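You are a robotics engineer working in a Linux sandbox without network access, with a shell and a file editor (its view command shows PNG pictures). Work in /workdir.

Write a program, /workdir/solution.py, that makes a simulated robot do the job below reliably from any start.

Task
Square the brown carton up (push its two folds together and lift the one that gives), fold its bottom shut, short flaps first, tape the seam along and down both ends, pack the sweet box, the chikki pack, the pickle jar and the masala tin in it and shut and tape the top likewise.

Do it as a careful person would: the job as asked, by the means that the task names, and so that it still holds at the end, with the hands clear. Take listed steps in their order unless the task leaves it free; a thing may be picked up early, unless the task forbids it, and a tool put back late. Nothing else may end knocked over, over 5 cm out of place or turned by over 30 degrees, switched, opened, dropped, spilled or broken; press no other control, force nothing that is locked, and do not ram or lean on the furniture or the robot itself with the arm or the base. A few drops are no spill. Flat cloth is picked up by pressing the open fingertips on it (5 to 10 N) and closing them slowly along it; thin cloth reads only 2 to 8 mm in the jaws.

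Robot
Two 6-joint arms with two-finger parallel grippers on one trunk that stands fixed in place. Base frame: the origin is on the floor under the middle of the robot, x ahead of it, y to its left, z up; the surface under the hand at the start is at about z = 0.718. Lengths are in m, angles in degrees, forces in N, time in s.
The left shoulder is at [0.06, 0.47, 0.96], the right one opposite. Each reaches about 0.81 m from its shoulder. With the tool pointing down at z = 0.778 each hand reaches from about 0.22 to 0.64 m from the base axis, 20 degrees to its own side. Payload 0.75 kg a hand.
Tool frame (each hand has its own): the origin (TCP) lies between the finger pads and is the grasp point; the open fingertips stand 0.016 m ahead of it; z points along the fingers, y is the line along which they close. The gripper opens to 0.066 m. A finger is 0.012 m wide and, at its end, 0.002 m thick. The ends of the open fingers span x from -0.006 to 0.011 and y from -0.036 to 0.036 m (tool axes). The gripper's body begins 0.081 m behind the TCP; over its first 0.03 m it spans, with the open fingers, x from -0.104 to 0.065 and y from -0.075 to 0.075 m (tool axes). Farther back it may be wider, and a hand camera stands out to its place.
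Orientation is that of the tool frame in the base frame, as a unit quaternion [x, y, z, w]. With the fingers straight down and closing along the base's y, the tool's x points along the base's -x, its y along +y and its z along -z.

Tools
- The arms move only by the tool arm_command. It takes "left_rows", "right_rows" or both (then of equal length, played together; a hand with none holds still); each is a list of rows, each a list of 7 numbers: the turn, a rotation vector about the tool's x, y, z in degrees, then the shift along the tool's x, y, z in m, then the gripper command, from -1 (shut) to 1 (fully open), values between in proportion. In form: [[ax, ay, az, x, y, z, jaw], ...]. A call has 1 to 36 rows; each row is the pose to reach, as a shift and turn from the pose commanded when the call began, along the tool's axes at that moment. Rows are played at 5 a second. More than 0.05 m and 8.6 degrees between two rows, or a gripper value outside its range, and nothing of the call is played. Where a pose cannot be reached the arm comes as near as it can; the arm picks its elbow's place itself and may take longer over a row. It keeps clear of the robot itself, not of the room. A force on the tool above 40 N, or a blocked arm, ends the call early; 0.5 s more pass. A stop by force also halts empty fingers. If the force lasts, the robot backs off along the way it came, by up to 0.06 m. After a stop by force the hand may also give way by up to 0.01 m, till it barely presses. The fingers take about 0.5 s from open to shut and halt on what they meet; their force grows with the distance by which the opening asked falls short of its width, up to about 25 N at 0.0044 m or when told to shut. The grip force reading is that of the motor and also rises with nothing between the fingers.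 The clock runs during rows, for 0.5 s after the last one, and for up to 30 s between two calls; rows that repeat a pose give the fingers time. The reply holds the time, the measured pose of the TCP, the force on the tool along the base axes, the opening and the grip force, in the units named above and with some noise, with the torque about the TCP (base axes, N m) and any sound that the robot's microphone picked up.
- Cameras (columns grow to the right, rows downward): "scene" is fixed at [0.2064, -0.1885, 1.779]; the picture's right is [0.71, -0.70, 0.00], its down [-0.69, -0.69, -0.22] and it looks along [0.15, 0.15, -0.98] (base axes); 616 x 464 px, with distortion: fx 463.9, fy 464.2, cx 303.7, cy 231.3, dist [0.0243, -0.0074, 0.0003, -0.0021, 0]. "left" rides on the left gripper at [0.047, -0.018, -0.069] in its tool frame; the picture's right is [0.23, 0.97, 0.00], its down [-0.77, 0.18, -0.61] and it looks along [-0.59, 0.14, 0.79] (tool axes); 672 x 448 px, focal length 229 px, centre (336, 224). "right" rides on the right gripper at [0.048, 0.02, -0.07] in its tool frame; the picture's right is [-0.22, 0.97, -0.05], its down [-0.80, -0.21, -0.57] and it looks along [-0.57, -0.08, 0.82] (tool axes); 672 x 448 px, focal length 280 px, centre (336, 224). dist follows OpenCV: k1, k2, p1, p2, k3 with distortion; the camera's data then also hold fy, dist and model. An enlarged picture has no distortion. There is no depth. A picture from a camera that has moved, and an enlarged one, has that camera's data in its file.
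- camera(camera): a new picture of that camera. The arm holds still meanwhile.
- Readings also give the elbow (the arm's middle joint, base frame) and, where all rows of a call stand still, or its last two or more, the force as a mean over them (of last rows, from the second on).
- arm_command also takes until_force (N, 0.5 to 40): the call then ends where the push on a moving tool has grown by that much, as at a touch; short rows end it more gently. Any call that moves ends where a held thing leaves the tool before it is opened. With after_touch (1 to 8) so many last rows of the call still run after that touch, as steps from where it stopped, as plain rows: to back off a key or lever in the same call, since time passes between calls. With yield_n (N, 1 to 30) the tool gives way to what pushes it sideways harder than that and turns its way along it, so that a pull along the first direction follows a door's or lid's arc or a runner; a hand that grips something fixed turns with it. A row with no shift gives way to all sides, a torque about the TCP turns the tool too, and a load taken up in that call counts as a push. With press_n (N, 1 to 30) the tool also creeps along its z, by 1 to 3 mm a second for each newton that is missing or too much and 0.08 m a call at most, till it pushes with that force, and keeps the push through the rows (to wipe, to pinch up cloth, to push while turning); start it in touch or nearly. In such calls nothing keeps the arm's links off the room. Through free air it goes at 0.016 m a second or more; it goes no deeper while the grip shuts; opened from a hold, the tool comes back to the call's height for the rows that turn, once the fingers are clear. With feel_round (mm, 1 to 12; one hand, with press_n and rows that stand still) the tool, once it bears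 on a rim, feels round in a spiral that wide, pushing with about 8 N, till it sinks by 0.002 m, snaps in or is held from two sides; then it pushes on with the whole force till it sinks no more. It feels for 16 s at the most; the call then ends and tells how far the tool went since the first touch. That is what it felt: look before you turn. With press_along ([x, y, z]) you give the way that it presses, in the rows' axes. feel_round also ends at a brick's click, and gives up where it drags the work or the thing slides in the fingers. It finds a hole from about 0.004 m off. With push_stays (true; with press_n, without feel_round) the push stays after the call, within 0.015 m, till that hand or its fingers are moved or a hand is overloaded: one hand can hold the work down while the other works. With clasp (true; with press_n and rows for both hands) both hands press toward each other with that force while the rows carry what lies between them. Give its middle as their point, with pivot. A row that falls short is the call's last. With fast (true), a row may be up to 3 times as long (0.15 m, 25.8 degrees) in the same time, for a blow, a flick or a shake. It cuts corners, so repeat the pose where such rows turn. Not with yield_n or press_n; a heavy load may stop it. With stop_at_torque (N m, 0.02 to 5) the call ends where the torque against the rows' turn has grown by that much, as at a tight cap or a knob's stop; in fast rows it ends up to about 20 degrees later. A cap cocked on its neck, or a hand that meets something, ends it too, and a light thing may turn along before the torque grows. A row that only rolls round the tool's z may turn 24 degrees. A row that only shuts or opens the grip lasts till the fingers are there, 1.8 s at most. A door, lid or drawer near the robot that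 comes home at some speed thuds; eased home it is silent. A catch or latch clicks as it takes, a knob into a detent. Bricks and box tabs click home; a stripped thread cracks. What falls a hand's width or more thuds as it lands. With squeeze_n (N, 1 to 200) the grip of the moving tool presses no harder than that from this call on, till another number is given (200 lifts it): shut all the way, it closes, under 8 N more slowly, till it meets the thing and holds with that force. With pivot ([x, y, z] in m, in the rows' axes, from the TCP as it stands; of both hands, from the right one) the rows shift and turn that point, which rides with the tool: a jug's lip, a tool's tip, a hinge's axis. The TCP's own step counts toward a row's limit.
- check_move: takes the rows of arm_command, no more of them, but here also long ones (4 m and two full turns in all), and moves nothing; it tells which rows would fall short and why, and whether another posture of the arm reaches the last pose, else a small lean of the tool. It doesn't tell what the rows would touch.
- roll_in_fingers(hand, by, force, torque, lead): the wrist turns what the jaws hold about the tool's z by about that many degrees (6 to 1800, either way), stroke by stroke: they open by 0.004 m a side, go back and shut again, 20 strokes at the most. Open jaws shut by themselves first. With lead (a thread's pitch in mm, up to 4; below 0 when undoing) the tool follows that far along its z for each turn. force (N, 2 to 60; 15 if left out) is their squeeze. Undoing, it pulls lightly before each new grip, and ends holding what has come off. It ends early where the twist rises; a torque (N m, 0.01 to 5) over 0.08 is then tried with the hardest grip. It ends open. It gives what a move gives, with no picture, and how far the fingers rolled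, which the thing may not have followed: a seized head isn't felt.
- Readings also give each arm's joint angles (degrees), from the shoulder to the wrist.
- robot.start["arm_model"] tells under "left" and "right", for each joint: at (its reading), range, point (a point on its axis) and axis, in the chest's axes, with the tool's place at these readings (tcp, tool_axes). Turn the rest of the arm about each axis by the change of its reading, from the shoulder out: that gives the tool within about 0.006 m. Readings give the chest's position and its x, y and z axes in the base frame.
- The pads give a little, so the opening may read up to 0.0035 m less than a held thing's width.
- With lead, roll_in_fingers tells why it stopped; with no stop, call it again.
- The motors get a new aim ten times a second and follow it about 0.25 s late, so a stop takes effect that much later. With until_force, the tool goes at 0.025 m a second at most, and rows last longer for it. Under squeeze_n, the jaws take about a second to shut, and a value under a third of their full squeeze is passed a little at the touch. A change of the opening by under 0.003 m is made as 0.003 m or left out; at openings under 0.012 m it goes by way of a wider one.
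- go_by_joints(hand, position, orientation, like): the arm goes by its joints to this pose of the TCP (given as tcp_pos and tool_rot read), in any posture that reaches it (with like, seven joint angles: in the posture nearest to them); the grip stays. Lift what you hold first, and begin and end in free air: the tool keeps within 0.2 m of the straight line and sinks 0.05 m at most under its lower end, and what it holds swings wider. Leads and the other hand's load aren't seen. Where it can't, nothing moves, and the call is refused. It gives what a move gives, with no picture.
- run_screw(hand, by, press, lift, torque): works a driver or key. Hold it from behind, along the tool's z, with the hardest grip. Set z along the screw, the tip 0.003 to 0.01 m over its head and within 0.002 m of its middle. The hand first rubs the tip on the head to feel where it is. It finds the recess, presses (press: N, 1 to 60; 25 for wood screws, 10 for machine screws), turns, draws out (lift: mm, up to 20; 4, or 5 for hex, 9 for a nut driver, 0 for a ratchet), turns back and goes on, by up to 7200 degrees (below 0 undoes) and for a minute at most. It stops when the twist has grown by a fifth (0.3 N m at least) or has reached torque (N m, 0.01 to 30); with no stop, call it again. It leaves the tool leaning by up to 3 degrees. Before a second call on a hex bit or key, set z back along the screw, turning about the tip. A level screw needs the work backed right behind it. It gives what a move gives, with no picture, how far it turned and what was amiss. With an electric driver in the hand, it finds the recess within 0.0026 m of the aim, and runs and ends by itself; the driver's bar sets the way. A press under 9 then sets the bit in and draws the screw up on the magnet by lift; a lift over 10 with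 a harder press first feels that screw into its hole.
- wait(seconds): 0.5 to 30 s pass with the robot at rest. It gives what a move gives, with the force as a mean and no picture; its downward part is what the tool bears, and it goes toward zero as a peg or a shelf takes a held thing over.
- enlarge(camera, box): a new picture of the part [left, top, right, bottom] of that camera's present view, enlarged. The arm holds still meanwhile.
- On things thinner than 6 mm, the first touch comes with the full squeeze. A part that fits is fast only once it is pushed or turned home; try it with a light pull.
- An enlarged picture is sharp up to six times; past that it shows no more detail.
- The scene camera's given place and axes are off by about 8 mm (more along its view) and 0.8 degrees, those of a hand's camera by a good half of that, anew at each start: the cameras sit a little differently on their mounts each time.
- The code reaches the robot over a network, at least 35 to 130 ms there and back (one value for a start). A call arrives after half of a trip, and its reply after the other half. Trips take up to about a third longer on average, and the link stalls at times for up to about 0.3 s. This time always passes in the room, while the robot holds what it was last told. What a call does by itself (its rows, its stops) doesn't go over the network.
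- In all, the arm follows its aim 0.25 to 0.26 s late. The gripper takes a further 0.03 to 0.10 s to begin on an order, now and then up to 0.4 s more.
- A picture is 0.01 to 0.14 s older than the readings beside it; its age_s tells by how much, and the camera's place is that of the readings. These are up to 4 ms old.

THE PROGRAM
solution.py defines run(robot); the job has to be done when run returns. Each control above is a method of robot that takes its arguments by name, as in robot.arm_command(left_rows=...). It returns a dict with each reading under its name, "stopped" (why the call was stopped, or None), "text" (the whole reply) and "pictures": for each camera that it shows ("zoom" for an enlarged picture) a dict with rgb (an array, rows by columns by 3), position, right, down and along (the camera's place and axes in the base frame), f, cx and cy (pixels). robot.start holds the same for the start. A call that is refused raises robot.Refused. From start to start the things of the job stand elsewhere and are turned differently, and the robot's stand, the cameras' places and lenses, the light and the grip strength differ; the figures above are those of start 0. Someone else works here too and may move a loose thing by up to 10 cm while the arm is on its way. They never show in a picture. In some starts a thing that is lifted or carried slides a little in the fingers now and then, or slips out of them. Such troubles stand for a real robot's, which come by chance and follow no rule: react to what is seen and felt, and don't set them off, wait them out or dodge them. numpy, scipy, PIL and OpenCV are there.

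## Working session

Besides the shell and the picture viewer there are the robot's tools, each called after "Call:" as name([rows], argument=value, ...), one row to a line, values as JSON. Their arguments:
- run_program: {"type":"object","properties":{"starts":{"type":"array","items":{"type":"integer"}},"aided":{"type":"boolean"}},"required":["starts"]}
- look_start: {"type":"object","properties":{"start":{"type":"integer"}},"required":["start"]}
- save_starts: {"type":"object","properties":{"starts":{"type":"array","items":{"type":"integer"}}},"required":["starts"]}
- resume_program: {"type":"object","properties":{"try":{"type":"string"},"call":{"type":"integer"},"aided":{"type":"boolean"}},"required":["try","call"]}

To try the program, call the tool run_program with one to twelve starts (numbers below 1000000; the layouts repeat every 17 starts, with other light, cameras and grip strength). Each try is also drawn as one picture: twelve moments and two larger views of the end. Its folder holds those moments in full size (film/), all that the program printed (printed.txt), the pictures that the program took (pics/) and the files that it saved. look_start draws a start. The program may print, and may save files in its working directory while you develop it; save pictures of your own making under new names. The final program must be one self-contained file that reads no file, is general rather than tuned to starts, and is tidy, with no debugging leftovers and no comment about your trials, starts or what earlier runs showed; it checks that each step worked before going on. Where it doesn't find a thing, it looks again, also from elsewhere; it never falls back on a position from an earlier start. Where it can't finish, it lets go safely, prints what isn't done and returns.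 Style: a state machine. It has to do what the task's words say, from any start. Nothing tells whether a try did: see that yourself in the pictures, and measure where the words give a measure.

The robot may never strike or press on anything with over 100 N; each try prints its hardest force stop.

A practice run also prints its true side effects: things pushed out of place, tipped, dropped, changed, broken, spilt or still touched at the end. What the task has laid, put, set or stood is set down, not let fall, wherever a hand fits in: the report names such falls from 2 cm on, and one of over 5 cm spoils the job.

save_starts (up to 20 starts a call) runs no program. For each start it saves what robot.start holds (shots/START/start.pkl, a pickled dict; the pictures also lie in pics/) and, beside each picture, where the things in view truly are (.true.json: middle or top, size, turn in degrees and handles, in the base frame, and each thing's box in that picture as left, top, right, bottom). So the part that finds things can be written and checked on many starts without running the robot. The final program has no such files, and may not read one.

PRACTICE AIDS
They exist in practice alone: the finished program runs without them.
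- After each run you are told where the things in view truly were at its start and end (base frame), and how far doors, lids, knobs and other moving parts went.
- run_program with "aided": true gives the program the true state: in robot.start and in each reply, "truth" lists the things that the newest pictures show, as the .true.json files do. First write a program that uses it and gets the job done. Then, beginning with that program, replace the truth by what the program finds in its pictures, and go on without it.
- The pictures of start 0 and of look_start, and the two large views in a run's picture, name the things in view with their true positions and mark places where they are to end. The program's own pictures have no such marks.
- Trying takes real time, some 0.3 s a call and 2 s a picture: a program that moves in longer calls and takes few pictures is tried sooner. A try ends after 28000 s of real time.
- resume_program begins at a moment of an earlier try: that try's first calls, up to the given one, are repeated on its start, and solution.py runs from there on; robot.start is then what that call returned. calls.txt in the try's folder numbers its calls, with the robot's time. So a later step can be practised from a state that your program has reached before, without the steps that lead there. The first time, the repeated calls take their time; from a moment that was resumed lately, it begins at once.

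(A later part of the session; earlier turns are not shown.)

```bash
cd /workdir && sed -n 1,520p src/job.py
```

```text
# ---------------------------------------------------------------- loose things

GUN = 'tape gun'
GUN_BLOCKS = [block((-0.054, 0.054), (-0.054, 0.054), (0, 0.058)), block((-0.19, -0.05), (-0.037, -0.016), (0, 0.046)),
              block((0.04, 0.118), (-0.073, -0.02), (0, 0.058))]
GUN_GRASP = placed(lean(EX, 46, True), (0.004, 0, 0.006), (-0.069, -0.0265, 0.018))
GUN_BRACED = placed(lean(EX, 39, True), (0.004, 0, 0.006), (-0.0715, -0.0265, 0.018))  # its tail rests against the hand
ROLLER = vec(0.1055, -0.061, 0.029)
FLAT_SPOT, STAND_SPOT = vec(0.43, -0.07, -90), vec(0.39, -0.04, -90)
BOTTOM_SPOT, TOP_SPOT = vec(0.38, -0.09, -15), vec(0.395, 0.022, -20)
SEARCH_SPOTS = ((0.45, 0.2), (0.55, -0.15), (0.45, -0.5), (0.45, 0.45))


def is_round(name):
    return GOODS[name][0] == GOODS[name][1]


def rim_points(shapes):
    """Points along the footprints of upright blocks."""
    return np.vstack([np.linspace(shape[i], shape[j], 4, endpoint=False) for shape in shapes for i, j in ((0, 2), (2, 6), (6, 4), (4, 0))])


def hover(T, table):
    """From where the hand's camera sees what is to be grasped at T."""
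    return shifted(T, 0.03 * T[:3, 0] * (1, 1, 0) + (table + 0.11 - apply(T, TIP)[2]) * EZ)


class Bench:
    """The goods and the tape gun: finding, taking, moving and setting them down."""

    def __init__(self, body, eyes):
        self.body, self.eyes = body, eyes
        self.frames, self.halves = {}, {}
        self.load = self.hand = self.hold = None
        self.gun_home = None
        self.open_carton = [box_of(part) for part in Carton(TOP_SPOT, 90, ON_BOTTOM, (-77, 0, -77, 0), (90,) * 4).parts(TABLE)]

    def shapes(self, name, frame):
        return [apply(frame, b) for b in GUN_BLOCKS] if name == GUN else [corners((frame, self.halves[name]))]

    def note(self, name, frame):
        self.frames[name] = frame
        self.body.things[name] = [box_of(shape) for shape in self.shapes(name, frame)]

    def clear_of(self, skip):
        """The floor plan's distances from all things but these."""
        return distance_plan([corners(box) for name, boxes in self.body.things.items() if name not in skip for box in boxes])

    def spot(self, name, *views):
        """Note where these views show a thing; whether they do."""
        before = self.frames.get(name)
        if name == GUN:
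            frame = self.eyes.find_gun(views)
        else:
            frame, half = self.eyes.find_good(name, views[0], None if before is None else before[:3, 3]) or (None, None)
            if frame is not None:
                self.halves[name] = (half + self.halves.get(name, half)) / 2
                if before is not None and is_round(name):
                    frame[:3, :3] = before[:3, :3]
                elif before is not None and frame[:3, 0] @ before[:3, 0] < 0:
                    frame = frame @ upright(0, 0, 0, 180)
        if frame is not None:
            self.note(name, frame)
        return frame is not None

    def seek(self, names, hands):
        """Find things anew: with the scene camera while these hands are out of its way, else with their cameras."""
        body, eyes = self.body, self.eyes
        spots = [vec(*xy, body.table) for xy in SEARCH_SPOTS]
        if names == [GUN]:
            spots.sort(key=lambda at: at[1])

        def views():
            for h in hands:
                body.travel(h, REST)
            for at in spots:
                yield eyes.zoom(at, 0.28)
            for turn in range(2):
                for at in spots:
                    h = min(hands, key=lambda h: np.linalg.norm(at - shoulder(h)))
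                    for q in eyes.viewpoints(h, at, 0.3, 0.42, 2)[turn:turn + 1]:
                        body.travel(h, q)
                        yield eyes.shot(h)

        for view in views():
            names = [name for name in names if not self.spot(name, view)]
            if not names:
                return
        raise Trouble(f'the {names[0]} is not to be found')

    def reach_for(self, name, hand, hold, opening=OPEN):
        """Look at a thing from close by and, if it is still there, put the open fingers round it."""
        body, before = self.body, self.frames[name]
        T = before @ hold
        above = raised(T, 0.1) if name == GUN else hover(T, body.table)
        body.grip(opening, hand)
        body.travel(hand, above, [raised(T, 0.05), T])
        seen = self.spot(name, self.eyes.shot(hand), *([self.eyes.shot('scene')] if name == GUN else []))
        if not seen:
            self.seek([name], [hand])
        distance, angle = gap(before, self.frames[name])
        if distance > 0.012 or angle > 6:
            raise Trouble(f'the {name} has been moved')
        T = self.frames[name] @ hold
        body.travel(hand, above, [raised(T, 0.05), T])
        body.move(**{hand: raised(T, 0.045)}, settle=0.0015)
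        body.move(**{hand: T}, speed=0.04, settle=0.003)
        if gap(body[hand].tool, T)[0] > 0.008:
            raise Trouble(f'the fingers did not get round the {name}')

    def take(self, name, hand, hold):
        """Grasp a thing and lift it."""
        body, arm = self.body, self.body[hand]
        if name == GUN:
            width, squeeze, weight, balls = 0.021, 200, 3.0, vec((-0.01, -0.01, 0.029, 0.065), (0.09, -0.05, 0.029, 0.04))
        else:
            x, y, z = self.halves[name]
            width, squeeze, weight, balls = 2 * y, 10, 1.5, vec(*[(k * (x - y), 0, 0, math.hypot(y, z)) for k in (0, -1, 1)])
        self.reach_for(name, hand, hold)
        body.grip(0, hand, squeeze=squeeze)
        if abs(arm.width - width) > 0.009:
            raise Trouble(f'the {name} is not in the jaws')
        self.load, self.hand, self.hold = name, hand, GUN_BRACED if name == GUN else hold
        del body.things[name]
        arm.held = np.c_[apply(inv(self.hold), balls[:, :3]), balls[:, 3]]
        arm.weight = (weight, arm.held[0, :3])
        body.move(**{hand: raised(arm.aim, 0.03)}, speed=0.03)
        body.move(**{hand: raised(arm.aim, 0.03)})

    def check_hold(self):
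        """See how the load sits in the fingers now."""
        name = self.load
        if self.body[self.hand].width < 0.012:
            raise Trouble(f'the {name} has slipped out')
        if name == GUN:
            hold = self.eyes.find_held(self.hand, GUN_RED, red_map, self.hold)
        elif name in COLOURS:
            hold = self.eyes.find_held(self.hand, [coloured_part(name, 2 * self.halves[name])], COLOURS[name], self.hold)
        else:
            hold = None
        if hold is not None:
            self.hold = hold

    def release(self, frame, opening=OPEN):
        arm = self.body[self.hand]
        arm.weight, arm.held = (0.0, TIP), np.zeros((0, 4))
        self.note(self.load, frame)
        self.load = None
        self.body.grip(opening, self.hand)

    def set_down(self, frame):
        """Carry the load to a place on the table and let go of it there."""
        body, hand = self.body, self.hand
        body.travel(hand, raised(frame @ self.hold, 0.05), [frame @ self.hold])
        self.check_hold()
        T = frame @ self.hold
        body.move(**{hand: raised(T, 0.015)}, settle=0.002)
        body.move(**{hand: raised(T, -0.001)}, speed=0.02)
        self.release(frame)
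        body.move(**{hand: raised(T, 0.07)})

    def grasp(self, name, turn, tilt, offset=0.0, side=0):
        """The tool's pose in the frame of one of the goods."""
        depth = 0.015 if name == 'chikki pack' else 0.019
        return upright(0, 0, 0, turn) @ placed(rot(EX, side) @ lean(EX, 90 - tilt), TIP, (offset, 0, self.halves[name][2] - depth))

    def grasps(self, name):
        turns, sides = (range(0, 360, 30), (0,)) if is_round(name) else ((0, 180), (0, 14, -14))
        return (self.grasp(name, turn, tilt, -0.0005 * tilt * (not is_round(name)), side) for side in sides for tilt in (0, 15, 30, -15, 42) for turn in turns)

    def within_reach(self, name):
        """Whether the left hand will get at the thing once the open carton stands there."""
        return any(self.graspable(name, 'left', hold, self.frames[name], -0.002, (*GOODS, 'carton'), self.open_carton) for hold in self.grasps(name))

    def graspable(self, name, hand, hold, frame, margin=0.002, skip=(), also=()):
        T, table = frame @ hold, self.body.table
        if max(box[0][2, 3] for box in self.body.things['carton']) < table + 0.02:
            skip = (*skip, 'carton')
        return self.body.can(hand, [raised(T, 0.1) if name == GUN else hover(T, table), raised(T, 0.05), T], (name, *skip), margin, also)

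    def packing_grasp(self, name, frame, margin=0.002, skip=()):
        """A grasp from above with which the left hand can take the thing from beside the open carton, or None."""
        if is_round(name):
            out = heading(frame[:3, 3] - shoulder('left')) - heading(frame[:3, 0])
            holds = [self.grasp(name, out + turn, 10) for turn in sorted(range(-150, 151, 30), key=abs)]
        else:
            holds = sorted((self.grasp(name, turn, 0, 0.013) for turn in (0, 180)), key=lambda hold: (frame @ hold)[:3, 0] @ (0.5, -1, 0))
        return next((hold for hold in holds if self.graspable(name, 'left', hold, frame, margin, (*skip, 'carton'), self.open_carton)), None)

    def footprint(self, name):
        return drum(self.halves[name][0], (0,), n=12) if name != GUN and is_round(name) else rim_points(self.shapes(name, np.eye(4)))

    def stands_in(self, name, zone):
        return plan_at(distance_plan(zone), apply(self.frames[name], self.footprint(name))).min() < 0.002

    def plan_move(self, name, zone, to_pack, skip=()):
        """A hand, a grasp and a place out of the zone, best one to pack the thing from; else a place nearer to the left hand."""
        here = self.frames[name]
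        places = block(np.arange(0.24, 0.76, 0.012), np.arange(-0.1, 0.6, 0.012), (0,) if is_round(name) else range(0, 360, 30))
        frames = np.array([upright(x, y, self.body.table + self.halves[name][2], yaw) for x, y, yaw in places])
        rims = np.einsum('nij,kj->nki', frames[:, :3, :3], self.footprint(name)) + frames[:, None, :3, 3]
        free, outside, inside = (plan_at(plan, rims).min(1) for plan in (self.clear_of((name, *skip)), distance_plan(zone), self.eyes.inside))
        beside = plan_at(distance_plan(map(corners, self.open_carton)), places)
        far = np.linalg.norm(places[:, :2] - shoulder('left')[:2], axis=1)
        safe = (free > 0.025) & (inside > 0.012)
        cost = (0.1 * np.linalg.norm(places[:, :2] - here[:2, 3], axis=1) + np.maximum(far, 0.56)
                - np.minimum(free, 0.035) - np.minimum(outside, 0.02) - np.minimum(inside, 0.025))
        goals = (('left', (outside > 0.01) & (beside > 0.05) & (far < 0.61), cost, True),
                 ('left', (outside > 0.01) & (far < 0.72) & (not to_pack), cost, False),
                 ('right', far < np.linalg.norm((here[:3, 3] - shoulder('left'))[:2]) - 0.03, 0.5 * far + cost, False))
        for hand, allowed, order, final in goals:
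            ranked = frames[safe & allowed][np.argsort(order[safe & allowed])]
            holds = [hold for hold in self.grasps(name) if self.graspable(name, hand, hold, here, skip=skip)]
            for hold in holds[::len(holds) // 10 + 1]:
                for frame in (*ranked[:40], *ranked[40::len(ranked) // 200 + 1]):
                    if is_round(name):
                        swing = heading(frame[:3, 3] - shoulder(hand)) - heading(here[:3, 3] - shoulder(hand))
                        frame = pose(frame[:3, 3], rot(EZ, swing) @ here[:3, :3])
                    if self.graspable(name, hand, hold, frame, 0.006, skip, self.open_carton * (hand == 'left' and not final)):
                        if not final or self.packing_grasp(name, frame, 0.01, skip) is not None:
                            return hand, hold, frame
        return None

    def move_aside(self, names, zone, to_pack=False):
        """Move one of these goods out of the zone, or else another that is in its way."""
        def plans():
            for name in names:
                yield name, self.plan_move(name, zone, to_pack)
            for name in names:
                alone = self.plan_move(name, zone, to_pack, GOODS)
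                needed = alone and [drum(0.11, (0,), self.frames[name][:2, 3]), drum(0.07, (0,), alone[2][:2, 3])]
                for other in GOODS:
                    if needed and other in self.frames and other != name and self.stands_in(other, needed):
                        yield other, self.plan_move(other, zone + needed, False)

        for name, plan in plans():
            if plan:
                self.take(name, *plan[:2])
                self.set_down(plan[2])
                return
        raise Trouble(f'there is no way to move the {names[0]} aside')

    def gun_handy(self, frame, zone, margin):
        return plan_at(zone, apply(frame, self.footprint(GUN))).min() > margin and all(
            self.graspable(GUN, 'right', GUN_GRASP, frame @ upright(0, 0, 0, turn), margin) for turn in np.linspace(-400, 400, 5) * margin)

    def slide_gun(self, goals):
        """Slide the gun by its handle to the first of these places to which there is a way."""
        body, here, room = self.body, self.frames[GUN], self.clear_of([GUN])
        holds = [placed(rot(EX, side) @ lean(EX, dip, flipped), TIP, (-0.085, -0.0265, 0.02))
                 for side in (0, 12, -12) for dip in (90, 110) for flipped in (False, True)]
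        holds = [hold for hold in holds if self.graspable(GUN, 'right', hold, here, 0.006)]
        least = min(plan_at(room, rim_points(self.shapes(GUN, here))).min(), 0.012)
        for goal in goals:
            for hold in holds:
                way = [blend(here @ hold, goal @ hold, t) for t in np.linspace(0, 1, 9)]
                rims = np.vstack([rim_points(self.shapes(GUN, T @ inv(hold))) for T in way])
                if plan_at(room, rims).min() >= least and body.can('right', [raised(way[0], 0.1), *way, raised(way[-1], 0.07)], [GUN]):
                    self.reach_for(GUN, 'right', hold, 0.05)
                    body.grip(0, 'right', squeeze=12)
                    if self.gun_home is None:
                        self.gun_home = self.frames[GUN]
                    body.move(right=way[-1], speed=0.05, spin=20)
                    self.note(GUN, goal)
                    body.grip(0.05, 'right')
                    body.move(right=raised(way[-1], 0.07))
                    if not self.spot(GUN, self.eyes.shot('right'), self.eyes.shot('scene')):
                        self.seek([GUN], ['right'])
                    return
        raise Trouble('there is no way to slide the tape gun')

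    def make_gun_handy(self, zone):
        """Slide the gun out of the zone to where it can be taken for taping, if it has to be; whether it was slid."""
        here, zone = self.frames[GUN], distance_plan(zone)
        if self.gun_handy(here, zone, 0.004):
            return False
        goals = [upright(x, y, self.body.table, yaw) for x, y, yaw in block(np.arange(0.38, 0.66, 0.02), np.arange(-0.66, -0.38, 0.02), range(-40, 70, 10))]
        goals.sort(key=lambda goal: np.dot(gap(here, goal), (1, 0.0015)))
        self.slide_gun(goal for goal in goals if self.gun_handy(goal, zone, 0.018))
        return True


# ---------------------------------------------------------------- the job

SQUARING_ZONE = [block((-0.17, 0.265), (-0.133, 0.133), (0,)), block((-0.25, 0.405), (-0.085, 0.085), (0,))]
STANDING_ZONE = [apply(upright(x, y, 0, yaw), block((-a, a), (-b, b), (0,)))
                 for x, y, yaw in (BOTTOM_SPOT, TOP_SPOT) for a, b in ((0.13, 0.11), (0.18, 0.045), (0.05, 0.225))]
WATCH = vec(50, -38, 125, 0, 58, 0)
SLOTS = {'sweet box': (-0.01, 0.0), 'chikki pack': (0.056, 0.0), 'pickle jar': (-0.002, 0.032), 'masala tin': (-0.002, -0.032)}
MM = 0.001
STEPS = ['square the carton', 'tape the bottom', *(f'pack the {name}' for name in GOODS), 'tape the top', 'put the tape gun back']
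MOST_VISITS, MOST_TROUBLES = 16, 14


def at_flap(side, angle, radius):
    """A point on a long flap that is folded in by an angle, in the rim's frame."""
    return vec(0, side * ((WIDE + BOARD) / 2 - radius * sind(angle)), radius * cosd(angle))


def on_seam(x, y, z, dip):
    """The left hand with its fingertips side by side along the seam, in the rim's frame."""
    return placed(lean(-EY, dip, True), TIP_BACK, vec(x, y, z) * MM)


def gun_at(x, z, pitch):
    """The gun upright over the seam with its roller at x, z, in the rim's frame."""
    return placed(rot(EY, pitch) @ np.column_stack([unit(EX - EZ), unit(EX + EZ), -EY]), ROLLER, vec(x, 0, z) * MM)


class Job:
    """The states of the job. Each begins with a look, checks its own outcome and returns the next state."""

    def __init__(self, robot):
        self.body = Body(robot)
        self.eyes = Eyes(self.body)
        self.bench = Bench(self.body, self.eyes)
        self.carton = self.site = None
        self.done = []
        self.visits = collections.Counter()

    # -- looking at the carton

    @property
    def frame(self):
        return self.carton.frame(self.body.table)

    @property
    def unpacked(self):
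        return [name for name in GOODS if f'pack the {name}' not in self.done]

    def expect(self, carton=None):
        self.carton = carton or self.carton
        self.body.things['carton'] = [box_of(part) for part in self.carton.parts(self.body.table)]

    def glance(self, free=None):
        """Find the carton from where the hands are."""
        carton = self.carton
        views = [self.eyes.zoom(carton.parts(self.body.table).mean((0, 1)), 0.27), *map(self.eyes.shot, HANDS)]
        self.eyes.find_carton(views, carton, free or {0: 4, ON_BOTTOM: 8, ON_FLAPS: 12}[carton.rim])
        self.expect()
        return views

    def inspect(self):
        """Stand back and find the carton."""
        self.expect()
        for h in HANDS:
            self.body.travel(h, WATCH)
        self.body.grip(OPEN, *HANDS)
        return self.glance()

    def approach(self, opening, **ways):
        """Bring hands to the starts of their ways, and make sure that the carton has stayed put meanwhile."""
        self.body.grip(opening, *ways)
        for h, way in ways.items():
            self.body.travel(h, way[0], way[1:])
        self.body.settle(*ways)
        now = copy.copy(self.carton)
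        self.eyes.find_carton([self.eyes.zoom(self.frame[:3, 3], 0.3)], now, 3)
        if not now.near(self.carton.place, 0.015, 6):
            raise Trouble('the carton has been moved')

    def both(self, opening, stance, steps, speed=0.035):
        """Both hands in step from either side; stance(side, *step) is a pose and a push in the rim's frame."""
        K = self.frame
        if opening is not None:
            self.approach(opening, **{h: [K @ stance(SIDE[h], *step)[0] for step in steps] for h in HANDS})
            steps = steps[1:]
        for step in steps:
            goals = {}
            for h in HANDS:
                T, push = stance(SIDE[h], *step)
                goals[h] = K @ T
                self.body.bear(h, K[:3, :3] @ push)
            self.body.move(**goals, speed=speed, spin=22)

    def look_round(self, count):
        """Pictures of the flat carton from postures of both arms that differ as much as can be."""
        body, views = self.body, {h: [] for h in HANDS}
        for h in HANDS:
            choice, tour = self.eyes.viewpoints(h, apply(self.frame, (WIDE / 2, 0, 0)), 0.26, 0.45, 80), [REST]
            for _ in range(count):
                tour.append(max(choice, key=lambda q: min(np.linalg.norm((q - p) * (1.5, 1.5, 1, 1, 1, 0.5)) for p in tour)))
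            tour = tour[1:]
            while tour:
                body.travel(h, tour.pop(int(np.argmin([np.abs(q - body[h].goal).max() for q in tour]))))
                views[h].append(self.eyes.shot(h))
            body.travel(h, REST)
        return views

    # -- getting ready

    def survey(self):
        """Find how the arms and cameras truly stand, and where everything is."""
        body, eyes = self.body, self.eyes
        body.things = {'unknown': [(pose((0.5, 0, 0.75)), vec(0.5, 1, 0.05)), (pose((0.82, 0, 0.85)), vec(0.2, 0.7, 0.15))]}
        for h in sorted(HANDS, key=lambda h: -abs(body[h].tool[1, 3])):
            body.travel(h, REST)
        scene = eyes.shot('scene')
        eyes.balance([scene])
        self.carton = Carton(eyes.find_flat([scene]), 2.1)
        flat = self.carton.place
        eyes.balance([scene], flat)
        views = self.look_round(8)
        for h in HANDS:
            eyes.balance(views[h], flat)
            eyes.fit_mount(h, views[h])
        flat = eyes.calibrate([scene, *views['left'], *views['right']], flat)
        eyes.find_table(scene)
        body.things = {'leaflet': [eyes.find_leaflet(scene)], 'unknown': body.things['unknown'][:1]}
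        self.expect(Carton(flat, 2.1))
        self.bench.seek(list(GOODS), HANDS)
        if not self.bench.spot(GUN, scene, *views['right']):
            self.bench.seek([GUN], HANDS)
        del body.things['unknown']
        return self.clear_table

    def flat_way(self):
        """The flat carton's frames on the way to a spot that keeps off the gun and the leaflet, and the zone needed for squaring it there."""
        middle, room = pose((WIDE / 2, 0, 0)), distance_plan(map(corners, self.body.things['leaflet']))
        if self.site is None:
            sites = [upright(FLAT_SPOT[0], FLAT_SPOT[1] + left, self.body.table, FLAT_SPOT[2]) for left in np.linspace(0, 0.07, 8)]
            self.site = next((T for T in sites if not self.bench.stands_in(GUN, [apply(T, shape + 0.015 * EX) for shape in SQUARING_ZONE])), sites[4])
        for back in (0, 0.01, 0.02, 0.03, 0.04):
            way = [blend(self.frame @ middle, shifted(self.site, -back * EX) @ middle, t) @ inv(middle) for t in np.linspace(0, 1, 9)]
            swept = [apply(T @ middle, block((-0.19, 0.19), (-0.133, 0.133), (0, 0.01))) for T in way]
            if plan_at(room, rim_points(swept[2:])).min() > 0.015:
                break
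        return way, swept + [apply(way[-1], shape) for shape in SQUARING_ZONE]

    def make_room(self, zone):
        """Move one thing that is in the zone or out of reach, if there is one; whether there was."""
        amiss = [name for name in self.unpacked if self.bench.stands_in(name, zone) or not self.bench.within_reach(name)]
        if amiss:
            self.bench.move_aside(amiss, zone)
        return bool(amiss) or self.bench.make_gun_handy(zone)

    def clear_table(self):
        """Move the goods and the gun out of the way of the carton and the hands."""
        if self.make_room(STANDING_ZONE + self.flat_way()[1]):
            self.bench.seek(self.unpacked, HANDS)
            return self.clear_table
        return self.slide_flat

    def slide_flat(self):
        """Slide the flat carton under the fingertips to where both hands can work on it."""
        body = self.body
        self.inspect()
        way = self.flat_way()[0]
        if self.carton.near(vec(*way[-1][:2, 3], FLAT_SPOT[2]), 0.012, 4):
            return self.calibrate

        def touch(hand, frames, spots):
            out = unit((apply(inv(frames[4]), -shoulder(hand) + 2 * frames[4][:3, 3])) * (1, 1, 0))
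            for dip, spot in itertools.product((90, 75, 60), spots):
                poses = [F @ placed(lean(out, dip), TIP_FRONT, (*spot, 0.008)) for F in frames]
                poses = [raised(poses[0], 0.05), *poses, raised(poses[-1], 0.05)]
                if plan_at(self.eyes.inside, poses[1][:3, 3]) > 0.04 and body.can(hand, poses, ['carton']):
                    return poses
            return None

        ways = {h: touch(h, way, [(u, v) for v in (0, -0.04, 0.04, -0.09, 0.09)]) for h, u in zip(HANDS, (-0.07, 0.2))}
        if not all(ways.values()):
            shift = apply(way[-1], (WIDE / 2, 0, 0)) - apply(way[0], (WIDE / 2, 0, 0))
            ways = {'right': touch('right', [shifted(way[0], shift * t) for t in np.linspace(0, 0.7, 9)], [(WIDE / 2, 0), (WIDE / 2, 0.04)])}
            if not ways['right']:
                raise Trouble('the flat carton is out of reach')
        self.approach(OPEN, **ways)
        body.move(**{h: way[1] for h, way in ways.items()}, speed=0.04)
        for h in ways:
            body.bear(h, -5 * EZ)
        body.move(**{h: way[1:2] + way[1:-1] for h, way in ways.items()}, speed=0.05, spin=12)
        for h in ways:
            body.bear(h)
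        body.move(**{h: way[-1] for h, way in ways.items()})
        self.carton.place[:] = vec(*way[-1][:2, 3], FLAT_SPOT[2]) if len(ways) == 2 else self.carton.place + np.r_[0.7 * shift[:2], 0]
        self.inspect()
        return self.clear_table

    def calibrate(self):
        """Refine the arms' and cameras' fit where the work is done."""
        views = self.look_round(6)
        scene = self.eyes.zoom(apply(self.frame, (WIDE / 2, 0, 0)), 0.27)
        self.expect(Carton(self.eyes.calibrate([scene, *views['left'], *views['right']], self.carton.place), 2.1))
        return self.square

    # -- squaring

    def square(self):
        """The left hand stops one fold; the right one pushes the other toward it and lifts it, past square, as card springs back."""
        body = self.body
        self.inspect()
        if self.carton.opening > 72:
            self.done.append('square the carton')
            return self.stand_up
        F = self.frame
        u = F[:3, 0]

        def stop(dip):
            return F @ placed(lean(EX, dip), TIP_BACK, (-LONG / 2 - 0.005, 0, 0.0104 * cosd(dip)))

        def fold(angle):
            return vec(LONG / 2 + BOARD + WIDE * cosd(angle), 0, BOARD + WIDE * sind(angle))

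        def squeeze(angle, force, at):
            body.bear('left', u * force - 3 * EZ, TIP_BACK)
            body.bear('right', -unit(F[:3, :3] @ (fold(angle) + (LONG / 2, 0, -BOARD))) * force, at)

        def over_fold(angle):
            return F @ placed(axes(-EX * cosd(78) - EZ * sind(78), -EX), hook, fold(angle))

        hook, flat = vec(0.004, -0.0337, 0.004), self.carton.opening < 28
        left = stop(84 if flat else 38)
        ways = {'left': [shifted(left, 0.04 * EZ - 0.012 * u), shifted(left, -0.012 * u), left, stop(38)]}
        if flat:
            right = F @ placed(lean(-EX, 50), TIP_BACK, fold(max(self.carton.opening - 3, 0.8)) - 0.005 * EX)
            ways['right'] = [shifted(right, 0.04 * EZ + 0.018 * u), shifted(right, 0.018 * u), right]
        self.approach(OPEN, **ways)
        body.move(**{h: way[1] for h, way in ways.items()}, speed=0.04)
```

```bash
cd /workdir && sed -n 520,893p src/job.py; cat src/main.py
```

```text
        body.move(**{h: way[1] for h, way in ways.items()}, speed=0.04)
        for h in ways:
            body.bear(h, -2 * EZ)
        body.move(**{h: way[1:3] for h, way in ways.items()}, speed=0.03)
        if flat:
            hard = 9 + 2 * self.visits['square']
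            for force, angle, dip, up, left_dip in ((5, 2, 50, 5, 84), (hard, 2, 50, 5, 84), (hard, 5, 50, 5, 84), (hard, 9, 52, 5, 84),
                                                    (hard - 2, 14, 56, 6, 84), (7, 22, 64, 7, 84), (5, 35, 75, 9, 84), (4, 50, 85, 11, 70),
                                                    (3, 70, 90, 12, 52), (2, 85, 95, 12, 40), (2, 95, 95, 12, 38),
                                                    (0, 80, 90, 12, 38), (0, 65, 90, 12, 38), (0, 50, 90, 12, 38)):
                flank = TIP_BACK + vec(-0.294, 0, -0.956) * up * MM
                squeeze(angle, force, flank)
                body.move(left=stop(left_dip), right=F @ placed(lean(-EX, dip), flank, fold(angle)), speed=0.01 + 0.0008 * angle)
            body.move(right=[shifted(body['right'].aim, 0.03 * u - 0.02 * EZ), shifted(body['right'].aim, 0.04 * u + 0.04 * EZ)])
            self.expect(Carton(self.carton.place, 38))
            body.travel('right', WATCH)
            self.glance()
            if self.carton.opening < 28:
                raise Trouble('the fold did not give')
        F, now = self.frame, self.carton.opening
        way = [shifted(over_fold(now), 0.02 * u + 0.04 * EZ), shifted(over_fold(now), 0.01 * u), over_fold(now)]
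        body.travel('right', way[0], [*way[1:], over_fold(90), over_fold(130)])
        body.move(right=way[1:], speed=0.05)
        for angle in np.linspace(now, 88, 4)[1:]:
            squeeze(angle, 2.5, hook)
            body.move(left=stop(38), right=over_fold(angle), speed=0.06)
        body.bear('right', -2 * u - 8 * EZ, hook)
        body.move(right=[over_fold(88)] * 3)
        body.bear('left')
        body.move(left=[shifted(stop(38), 0.06 * EZ - 0.02 * u), F @ placed(lean(EX, 45), TIP, (-0.2, 0, 0.1)), F @ placed(lean(EX, 60), TIP, (-0.3, 0, 0.13))])
        for force, angles in ((5, (100, 110, 120, 130)), (15, (130, 130, 130)), (4, (120, 110, 100, 90, 80))):
            body.bear('right', -force * EZ - 2 * u * (force < 10), hook)
            body.move(right=[over_fold(angle) for angle in angles], speed=0.05)
        body.bear('right')
        body.move(right=raised(over_fold(70), 0.045), speed=0.03)
        self.expect(Carton(self.carton.place, 82))
        return self.square

    def pinch(self, hand='right'):
        self.body.grip(0, hand)
        if not 0.001 < self.body[hand].width < 0.012:
            raise Trouble('the flap is not in the jaws')

    def stand_up(self):
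        """Take the tube by its upper long bottom flap and stand it on its top flaps."""
        body, yaw = self.body, self.carton.place[2]
        u, v = self.frame[:3, :2].T
        wall = pose(self.carton.parts(body.table)[2].mean(0), np.column_stack([u, -EZ, v]))
        inward = rot(EZ, 28) @ v
        way = [placed(axes(inward * cosd(dip) - EZ * sind(dip), -EZ), TIP, wall[:3, 3] - (LONG_RIM + FLAP) * v + inward * depth + up * EZ)
               for depth, dip, up in ((-0.035, 42, 0.03), (0, 30, 0), (0.03, 20, 0), (0.055, 3, 0))]
        goal = STAND_SPOT[:2] + (WIDE / 2, -0.01)
        swing = [pose((*(wall[:2, 3] * (1 - s) + goal * s), body.table + z), rot(EZ, yaw * (1 - s) + STAND_SPOT[2] * s) @ rot(EX, -90 - tip)) @ inv(wall) @ way[-1]
                 for tip, s, z in ((0, 0, 0.17), (15, 0.1, 0.2), (30, 0.3, 0.215), (45, 0.5, 0.22), (60, 0.7, 0.21), (75, 0.9, 0.185), (90, 1, 0.16), (90, 1, 0.13))]
        self.approach(0.04, right=way + swing)
        body.move(right=way[1:], speed=0.05)
        self.pinch()
        body.bear('right', EZ, vec(0, 0, 0.06))
        body.move(right=swing[:-1], speed=0.07, spin=25)
        self.expect(Carton(STAND_SPOT, 180 - self.carton.opening, ON_FLAPS))
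        body.move(right=swing[-1], speed=0.03)
        body.bear('right')
        body.grip(0.04, 'right')
        body.move(right=swing[-1] @ pose((0, 0, -0.08)))
        return self.fold_bottom_shorts

    def carry_by_flap(self, spot):
        """Pinch an upright long flap and set the carton down on a spot."""
        body, pinched = self.body, placed(lean(EX, 90), TIP, at_flap(-1, 0, 0.02))
        here, there = self.frame @ pinched, upright(spot[0], spot[1], self.frame[2, 3], spot[2]) @ pinched
        way = [raised(here, 0.085), here, raised(here, 0.008), raised(there, 0.008), there, raised(there, 0.085)]
        self.approach(0.04, right=way)
        body.move(right=here, speed=0.05)
        self.pinch()
        body.move(right=way[2:5], speed=0.05)
        self.carton.place[:] = spot
        body.grip(0.04, 'right')
        body.move(right=way[5])

    # -- folding

    def crease(self):
        """Each hand pinches a short flap against its wall, so that it springs back no farther than level."""
        self.body.grip(0, *HANDS)
        widths = [self.body[h].width for h in HANDS]
        self.carton.shorts[:] = 95
        if not all(0.0045 < width < 0.011 for width in widths):
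            raise Trouble('a short flap was not creased')

    def fold_bottom_shorts(self):
        """Draw both short flaps down by their edges, which keeps the soft tube from shearing."""
        self.inspect()
        if not self.carton.near(STAND_SPOT, 0.04, 12):
            self.carry_by_flap(STAND_SPOT)
            return self.fold_bottom_shorts
        if self.carton.shorts.min() > 58:
            return self.crease_bottom_shorts

        def stance(side, inward, up, dip, force):
            return placed(lean(side * EX, dip), TIP_FRONT, (side * (inward * MM - 0.112), 0, up * MM - 0.004)), -force * EZ

        self.both(OPEN, stance, [(-12, 105, -17, 0), (22, 89, -17, 0), (42, 76, -17, 4), (58, 58, -17, 4), (68, 40, -10, 4), (72, 24, 3, 4),
                                 (66, 12, 12, 4), (55, 2, 20, 5), (45, -2, 30, 5), (42, -10, 38, 6), (37, -18, 46, 7), (30, -24, 55, 8),
                                 (24, -28, 62, 8), (40, 0, 45, 2), (40, 30, 35, 0), (30, 70, 30, 0), (0, 110, 40, 0)])
        self.carton.state[3], self.carton.shorts[:] = 90, 75
        return self.fold_bottom_shorts

    def crease_bottom_shorts(self):
        def stance(side, inward, up, force):
            return placed(axes(EY * sind(10) - EZ * cosd(10), -EX), TIP, (side * (inward * MM - 0.112), 0.026, up * MM - 0.004)), -force * EZ

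        self.inspect()
        self.both(0.045, stance, [(14, 105, 0), (14, 20, 0), (14, -10, 3), (10, -22, 3), (3, -27, 3)], 0.045)
        self.crease()
        self.body.grip(0.045, *HANDS)
        self.both(None, stance, [(14, -10, 0), (14, 105, 0)], 0.06)
        return self.fold_longs

    def fold_top_shorts(self):
        """The outer finger of each hand folds a short flap in and down until the jaws can crease it."""
        def stance(side, inward, up, force):
            return (placed(lean(-side * EY, min(68, 71 - up / 5)), TIP, (side * (inward * MM - 0.112 - OPEN / 2), 0.005 * side, up * MM - 0.004)),
                    unit(side * up * EX - inward * EZ) * force)

        self.inspect()
        if self.carton.longs.max() > -55:
            return self.spread_longs
        self.both(OPEN, stance, [(-22, 100, 0), (-22, 54, 0), (0, 55, 3), (23, 50, 3), (40, 33, 4), (46, 12, 5), (44, -5, 5), (36, -27, 5)])
        for h in HANDS:
            self.body.bear(h, -3 * EZ)
        self.crease()
        self.body.grip(OPEN, *HANDS)
        self.both(None, stance, [(40, 0, 0), (40, 60, 0)], 0.06)
        return self.fold_longs

    def fold_longs(self):
        """Scoop both long flaps shut; the left hand then holds both down."""
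        body = self.body
        self.inspect()
        if self.carton.rim == ON_FLAPS and np.abs(self.carton.longs).max() < 15 and not self.carton.near(BOTTOM_SPOT, 0.02, 6):
            self.carry_by_flap(BOTTOM_SPOT)
            return self.fold_longs

        def stance(side, angle, radius, dip, force):
            along = max(angle, -28)
            return (placed(lean(-side * EY, dip, True), TIP_FRONT if angle < dip else TIP_BACK, at_flap(side, angle, radius * MM)),
                    -force * vec(0, side * cosd(along), sind(along)))

        widest = self.carton.longs.min()
        steps = [(-72, 60, 48, 3), (-50, 57, 48, 4), (-28, 57, 42, 4), (0, 57, 25, 4), (30, 57, 25, 3), (60, 57, 25, 3), (80, 56, 25, 4), (90, 52, 25, 8)]
        if widest < -45:
            steps = [(-90, 110, 45, 0), (-105, 85, 45, 0), (-92, 62, 45, 0)] + steps
        else:
            steps = [(widest - 28, 72, 28, 0), (widest - 4, 57, 25, 0)] + [step for step in steps if step[0] > widest + 10]
        self.both(OPEN, stance, steps)
        K = self.frame
        body.bear('left', -3 * EZ)
        body.move(left=[K @ on_seam(0, 15, 6, 23), K @ on_seam(-30, -10, 6, 21)], speed=0.03)
        body.bear('left', -10 * EZ)
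        body.move(left=K @ on_seam(-30, -10, 2, 23), speed=0.03)
        body.bear('right')
        body.move(right=shifted(body['right'].aim, K[:3, :3] @ (0, -0.05, 0.07)))
        self.carton.longs[:] = 90
        self.expect()
        body.travel('right', WATCH)
        self.glance()
        if self.carton.longs.min() < 80:
            raise Trouble('the long flaps are not shut')
        return self.take_gun

    # -- taping

    def take_gun(self):
        self.bench.make_gun_handy(STANDING_ZONE)
        self.bench.take(GUN, 'right', GUN_GRASP)
        return self.tape

    def roll(self, x, z, pitch, push=(0, 0), **options):
        """Bring the gun's roller to x, z (mm) in the rim's frame, pushing along these two axes."""
        K, hold = self.frame, self.bench.hold
        self.body.bear('right', K[:3, :3] @ (push[0], 0, push[1]), apply(inv(hold), ROLLER))
        self.body.move(right=K @ gun_at(x, z, pitch) @ hold, speed=0.02 if any(push) else 0.05, spin=20, **options)

    def lay(self, stations, push):
        """Roll along one face. The tape is heard to unwind at each station; where it is not, aim anew and press harder."""
        body, missed = self.body, 0
        for index, (x, z, pitch) in enumerate(stations):
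            for attempt in range(3):
                if attempt or not index:
                    off = vec(x, z) - 6 * unit(push)
                    self.roll(*off, pitch)
                    self.bench.check_hold()
                    self.roll(*off, pitch, settle=0.0015)
                if not attempt and not index:
                    body.sounds = ''
                for extra in (1.0, 1.25):
                    if body.sounds.count('rip') + missed <= index or extra == 1.0:
                        self.roll(x, z, pitch, np.multiply(push, extra + 0.15 * attempt))
                if body.sounds.count('rip') + missed > index:
                    break
            else:
                missed += 1
        return missed

    def tape(self):
        """Up the far end, along the seam and down the near end, where tilting the gun cuts the tape."""
        body, K = self.body, self.frame
        body.travel('right', K @ gun_at(150, 60, 20) @ self.bench.hold,
                    [K @ gun_at(*step) @ self.bench.hold for step in ((140, -45, 42), (104, 14, 33), (-104, 14, 22), (-126, -46, -12))])
        self.roll(150, 10, 25)
        self.roll(145, -42, 42)
        self.bench.check_hold()
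        missed = self.lay([(126, -42, 42), (126, -21, 41), (126, -2, 38)], (-11, 0))
        for step in ((136, -2, 38), (132, 26, 30), (104, 26, 33)):
            self.roll(*step)
        seam = [(x, 14, min(33, 29 + x / 15)) for x in np.linspace(101, -107, 11)]
        missed += self.lay(seam[:4], (0, -8))
        body.bear('left')
        body.move(left=[K @ on_seam(-30, -5, 15, 25), K @ on_seam(-30, 50, 15, 30)], speed=0.04)
        body.bear('left', -10 * EZ)
        body.move(left=K @ on_seam(-30, 50, 2, 35), speed=0.03)
        missed += self.lay(seam[4:], (0, -8))
        for step in ((-106, 26, 20), (-136, 26, -10), (-136, -10, -20)):
            self.roll(*step)
        missed += self.lay([(-126, -11, -20), (-126, -32, -14), (-126, -48, -10)], (8, 0))
        body.sounds = ''
        for pitch in range(-10, 31, 5):
            self.roll(-126, -47, pitch, (8, 0))
            if 'snap' in body.sounds:
                break
        for step in ((-145, -46, 10), (-160, 0, 15), (-160, 60, 25)):
            self.roll(*step)
        body.bear('left')
        body.move(left=shifted(body['left'].aim, (0, 0.05, 0.06)))
        self.bench.set_down(self.bench.frames[GUN])
        return self.check_tape

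    def check_tape(self):
        self.inspect()
        if self.carton.longs.min() < 80:
            return self.fold_longs
        self.done.append('tape the bottom' if self.carton.rim == ON_FLAPS else 'tape the top')
        return self.turn_over if self.carton.rim == ON_FLAPS else self.finish

    # -- packing

    def turn_over(self):
        """Clasp the carton between both hands and roll it over on to its bottom."""
        body = self.body
        self.bench.seek(self.unpacked, ['left'])
        if self.make_room(STANDING_ZONE):
            return self.turn_over
        self.inspect()
        start, goal = raised(self.frame, -0.09), upright(*TOP_SPOT[:2], body.table + 0.091, TOP_SPOT[2])
        aloft = [raised(T, body.table + z - T[2, 3]) for T, z in ((start, 0.17), (goal, 0.18))]
        wall = WIDE / 2 + BOARD
        steps = [(start, 0, 0, 0.032), (start, 0, 0, 0.005), (start, 0, 0, 0), *((blend(*aloft, k / 12), -15 * k, 0, 0) for k in range(13)),
                 (raised(goal, 0.015), -180, 25, 0), (goal, -180, 25, 0), (goal, -180, 25, 0.025)]
        ways = {h: [T @ pose(R=rot(EY, roll)) @ placed(axes(-s * EY * cosd(dip) + EZ * sind(dip), s * EZ), TIP - 0.015 * s * EY, s * (wall + off) * EY)
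                    for T, roll, dip, off in steps] for h, s in SIDE.items()}
        self.approach(0.03, **ways)
        for part, force, options in ((slice(1, 2), 0, dict(speed=0.04, settle=0.002)), (slice(2, 3), 6, dict(speed=0.01)),
                                     (slice(3, -2), 6, dict(speed=0.05, spin=20)), (slice(-2, -1), 6, dict(speed=0.02)), (slice(-1, None), 0, dict(speed=0.03))):
            for h in HANDS:
                body.bear(h, -SIDE[h] * force * start[:3, 1])
            body.move(**{h: way[part] for h, way in ways.items()}, **options)
        self.expect(Carton(TOP_SPOT, 180 - self.carton.opening, ON_BOTTOM, lower=(90, 93, 90, 93)))
        return self.spread_longs

    def spread_longs(self):
        """Bend the long top flaps out and down, out of the way of the packing hand."""
        self.inspect()
        if self.carton.longs.max() < -60:
            return self.pack
        if np.abs(self.carton.longs).max() < 15 and not self.carton.near(TOP_SPOT, 0.012, 5):
            self.carry_by_flap(TOP_SPOT)
            return self.spread_longs

        def stance(side, angle, radius, dip, force):
            return placed(lean(-side * EY, dip, True), TIP, at_flap(side, angle, radius * MM)), force * vec(0, side * cosd(angle), sind(angle))

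        self.both(OPEN, stance, [(14, 105, 70, 0), (25, 55, 70, 0), (-10, 55, 72, 6), (-35, 55, 75, 6), (-60, 55, 80, 6), (-80, 55, 80, 6),
                                 (-100, 55, 80, 6), (-115, 55, 75, 6), (-130, 55, 73, 6), (-145, 55, 70, 6),
                                 (-120, 55, 75, 0), (-90, 55, 80, 0), (-60, 55, 80, 0), (-35, 120, 75, 0)], 0.04)
        self.carton.longs[:] = -77
        return self.spread_longs

    def pack(self):
        """The two packs lie on the bottom and the jar and tin stand on the sweet box, clear of the short flaps' swing."""
        body, bench = self.body, self.bench
        if not self.unpacked:
            return self.fold_top_shorts
        name = self.unpacked[0]
        bench.seek(self.unpacked, ['left'])
        self.inspect()
        bench.open_carton = body.things['carton']
        hold = bench.packing_grasp(name, bench.frames[name])
        if hold is None:
            bench.move_aside([name], list(self.carton.parts(body.table)), True)
            return self.pack
        x, y = SLOTS[name]
        floor = 0.005 + (2 * bench.halves['sweet box'][2] if is_round(name) else 0.002 * (x > 0.03))
        base = raised(self.frame, bench.halves[name][2] - ON_BOTTOM)

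        def held_at(share, y, z):
            return base @ pose((x * share, y, z), rot(EY, -14 * (x > 0.03)) @ rot(EZ, -90 - turn)) @ bench.hold

        turn = heading(hold[:3, 1]) - 90
        bench.take(name, 'left', hold)
        body.travel('left', held_at(0.5, 0.04, 0.15), [held_at(1, y, floor)])
        bench.check_hold()
        body.move(left=held_at(0.75, y / 2, 0.127), settle=0.0015)
        body.move(left=[held_at(0.75, y, floor + 0.065), held_at(0.75, y, floor + 0.045), held_at(1, y, floor + 0.035)], speed=0.05, settle=0.002)
        body.move(left=held_at(1, y, floor), speed=0.025)
        bench.release(base @ upright(x, y, floor, -90), min(body['left'].width + 0.008, OPEN))
        body.move(left=held_at(1, y, floor + 0.03), speed=0.04)
        body.move(left=[held_at(0.75, y, floor + 0.045), held_at(0.75, y / 2, 0.127), held_at(0.5, 0.04, 0.15)])
        self.eyes.shot('left')
        del bench.frames[name]
        self.done.append(f'pack the {name}')
        return self.pack

    # -- ending

    def finish(self):
        """Put the gun back where it was found, and take the hands away."""
        bench = self.bench
        if bench.gun_home is not None:
            distance, angle = gap(bench.frames[GUN], bench.gun_home)
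            if distance > 0.02 or angle > 10:
                bench.slide_gun([blend(bench.gun_home, bench.frames[GUN], t) for t in (0, 0.05, 0.1)])
                return self.finish
        self.done.append('put the tape gun back')
        for h in HANDS:
            self.body.travel(h, REST)
        return None

    def let_go(self):
        """Set down what is carried, open the hands and draw them back."""
        body, bench = self.body, self.bench
        for h in HANDS:
            body.bear(h)
            if bench.load and bench.hand == h and body[h].width < 0.012:
                bench.release(bench.frames[bench.load])
            if not (bench.load and bench.hand == h):
                body.grip(max(0.045, body[h].width), h)
        for h in HANDS[::-1]:
            T = body[h].aim
            if body.room(h, body[h].goal) < 0.02:
                ways = [shifted(T, 0.05 * unit(way)) for way in (-T[:3, 2], EZ - T[:3, 2] + 1e-3, EZ, shoulder(h) - T[:3, 3])]
                paths = [path for path in (body[h].follow([blend(T, way, k / 5) for k in range(1, 6)], body[h].goal) for way in ways) if path]
                if paths:
                    body.play({h: max(paths, key=lambda path: sum(body.room(h, q) for q in path))})
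        if bench.load:
            bench.set_down(bench.frames[bench.load])

    def step(self, state):
        """Run one state and return the next. After trouble, let go and take the work up again where that can be done."""
        self.visits[state.__name__] += 1
        if self.visits[state.__name__] > MOST_VISITS:
            return None
        try:
            return state()
        except (Trouble, self.body.robot.Refused) as trouble:
            print(f'{state.__name__}: {trouble}')
            self.visits['trouble'] += 1
        for _ in range(3):
            try:
                self.let_go()
                break
            except (Trouble, self.body.robot.Refused) as trouble:
                print(f'letting go: {trouble}')
        fallback = {self.stand_up: self.square, self.take_gun: self.fold_longs, self.tape: self.fold_longs, self.calibrate: self.slide_flat}
        return fallback.get(state, state) if self.visits['trouble'] < MOST_TROUBLES else None


def run(robot):
    job = Job(robot)
    state = job.survey
    while state:
        state = job.step(state)
    undone = [step for step in STEPS if step not in job.done]
    print('Not done: ' + ', '.join(undone) if undone else 'The carton is packed and taped.')
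```

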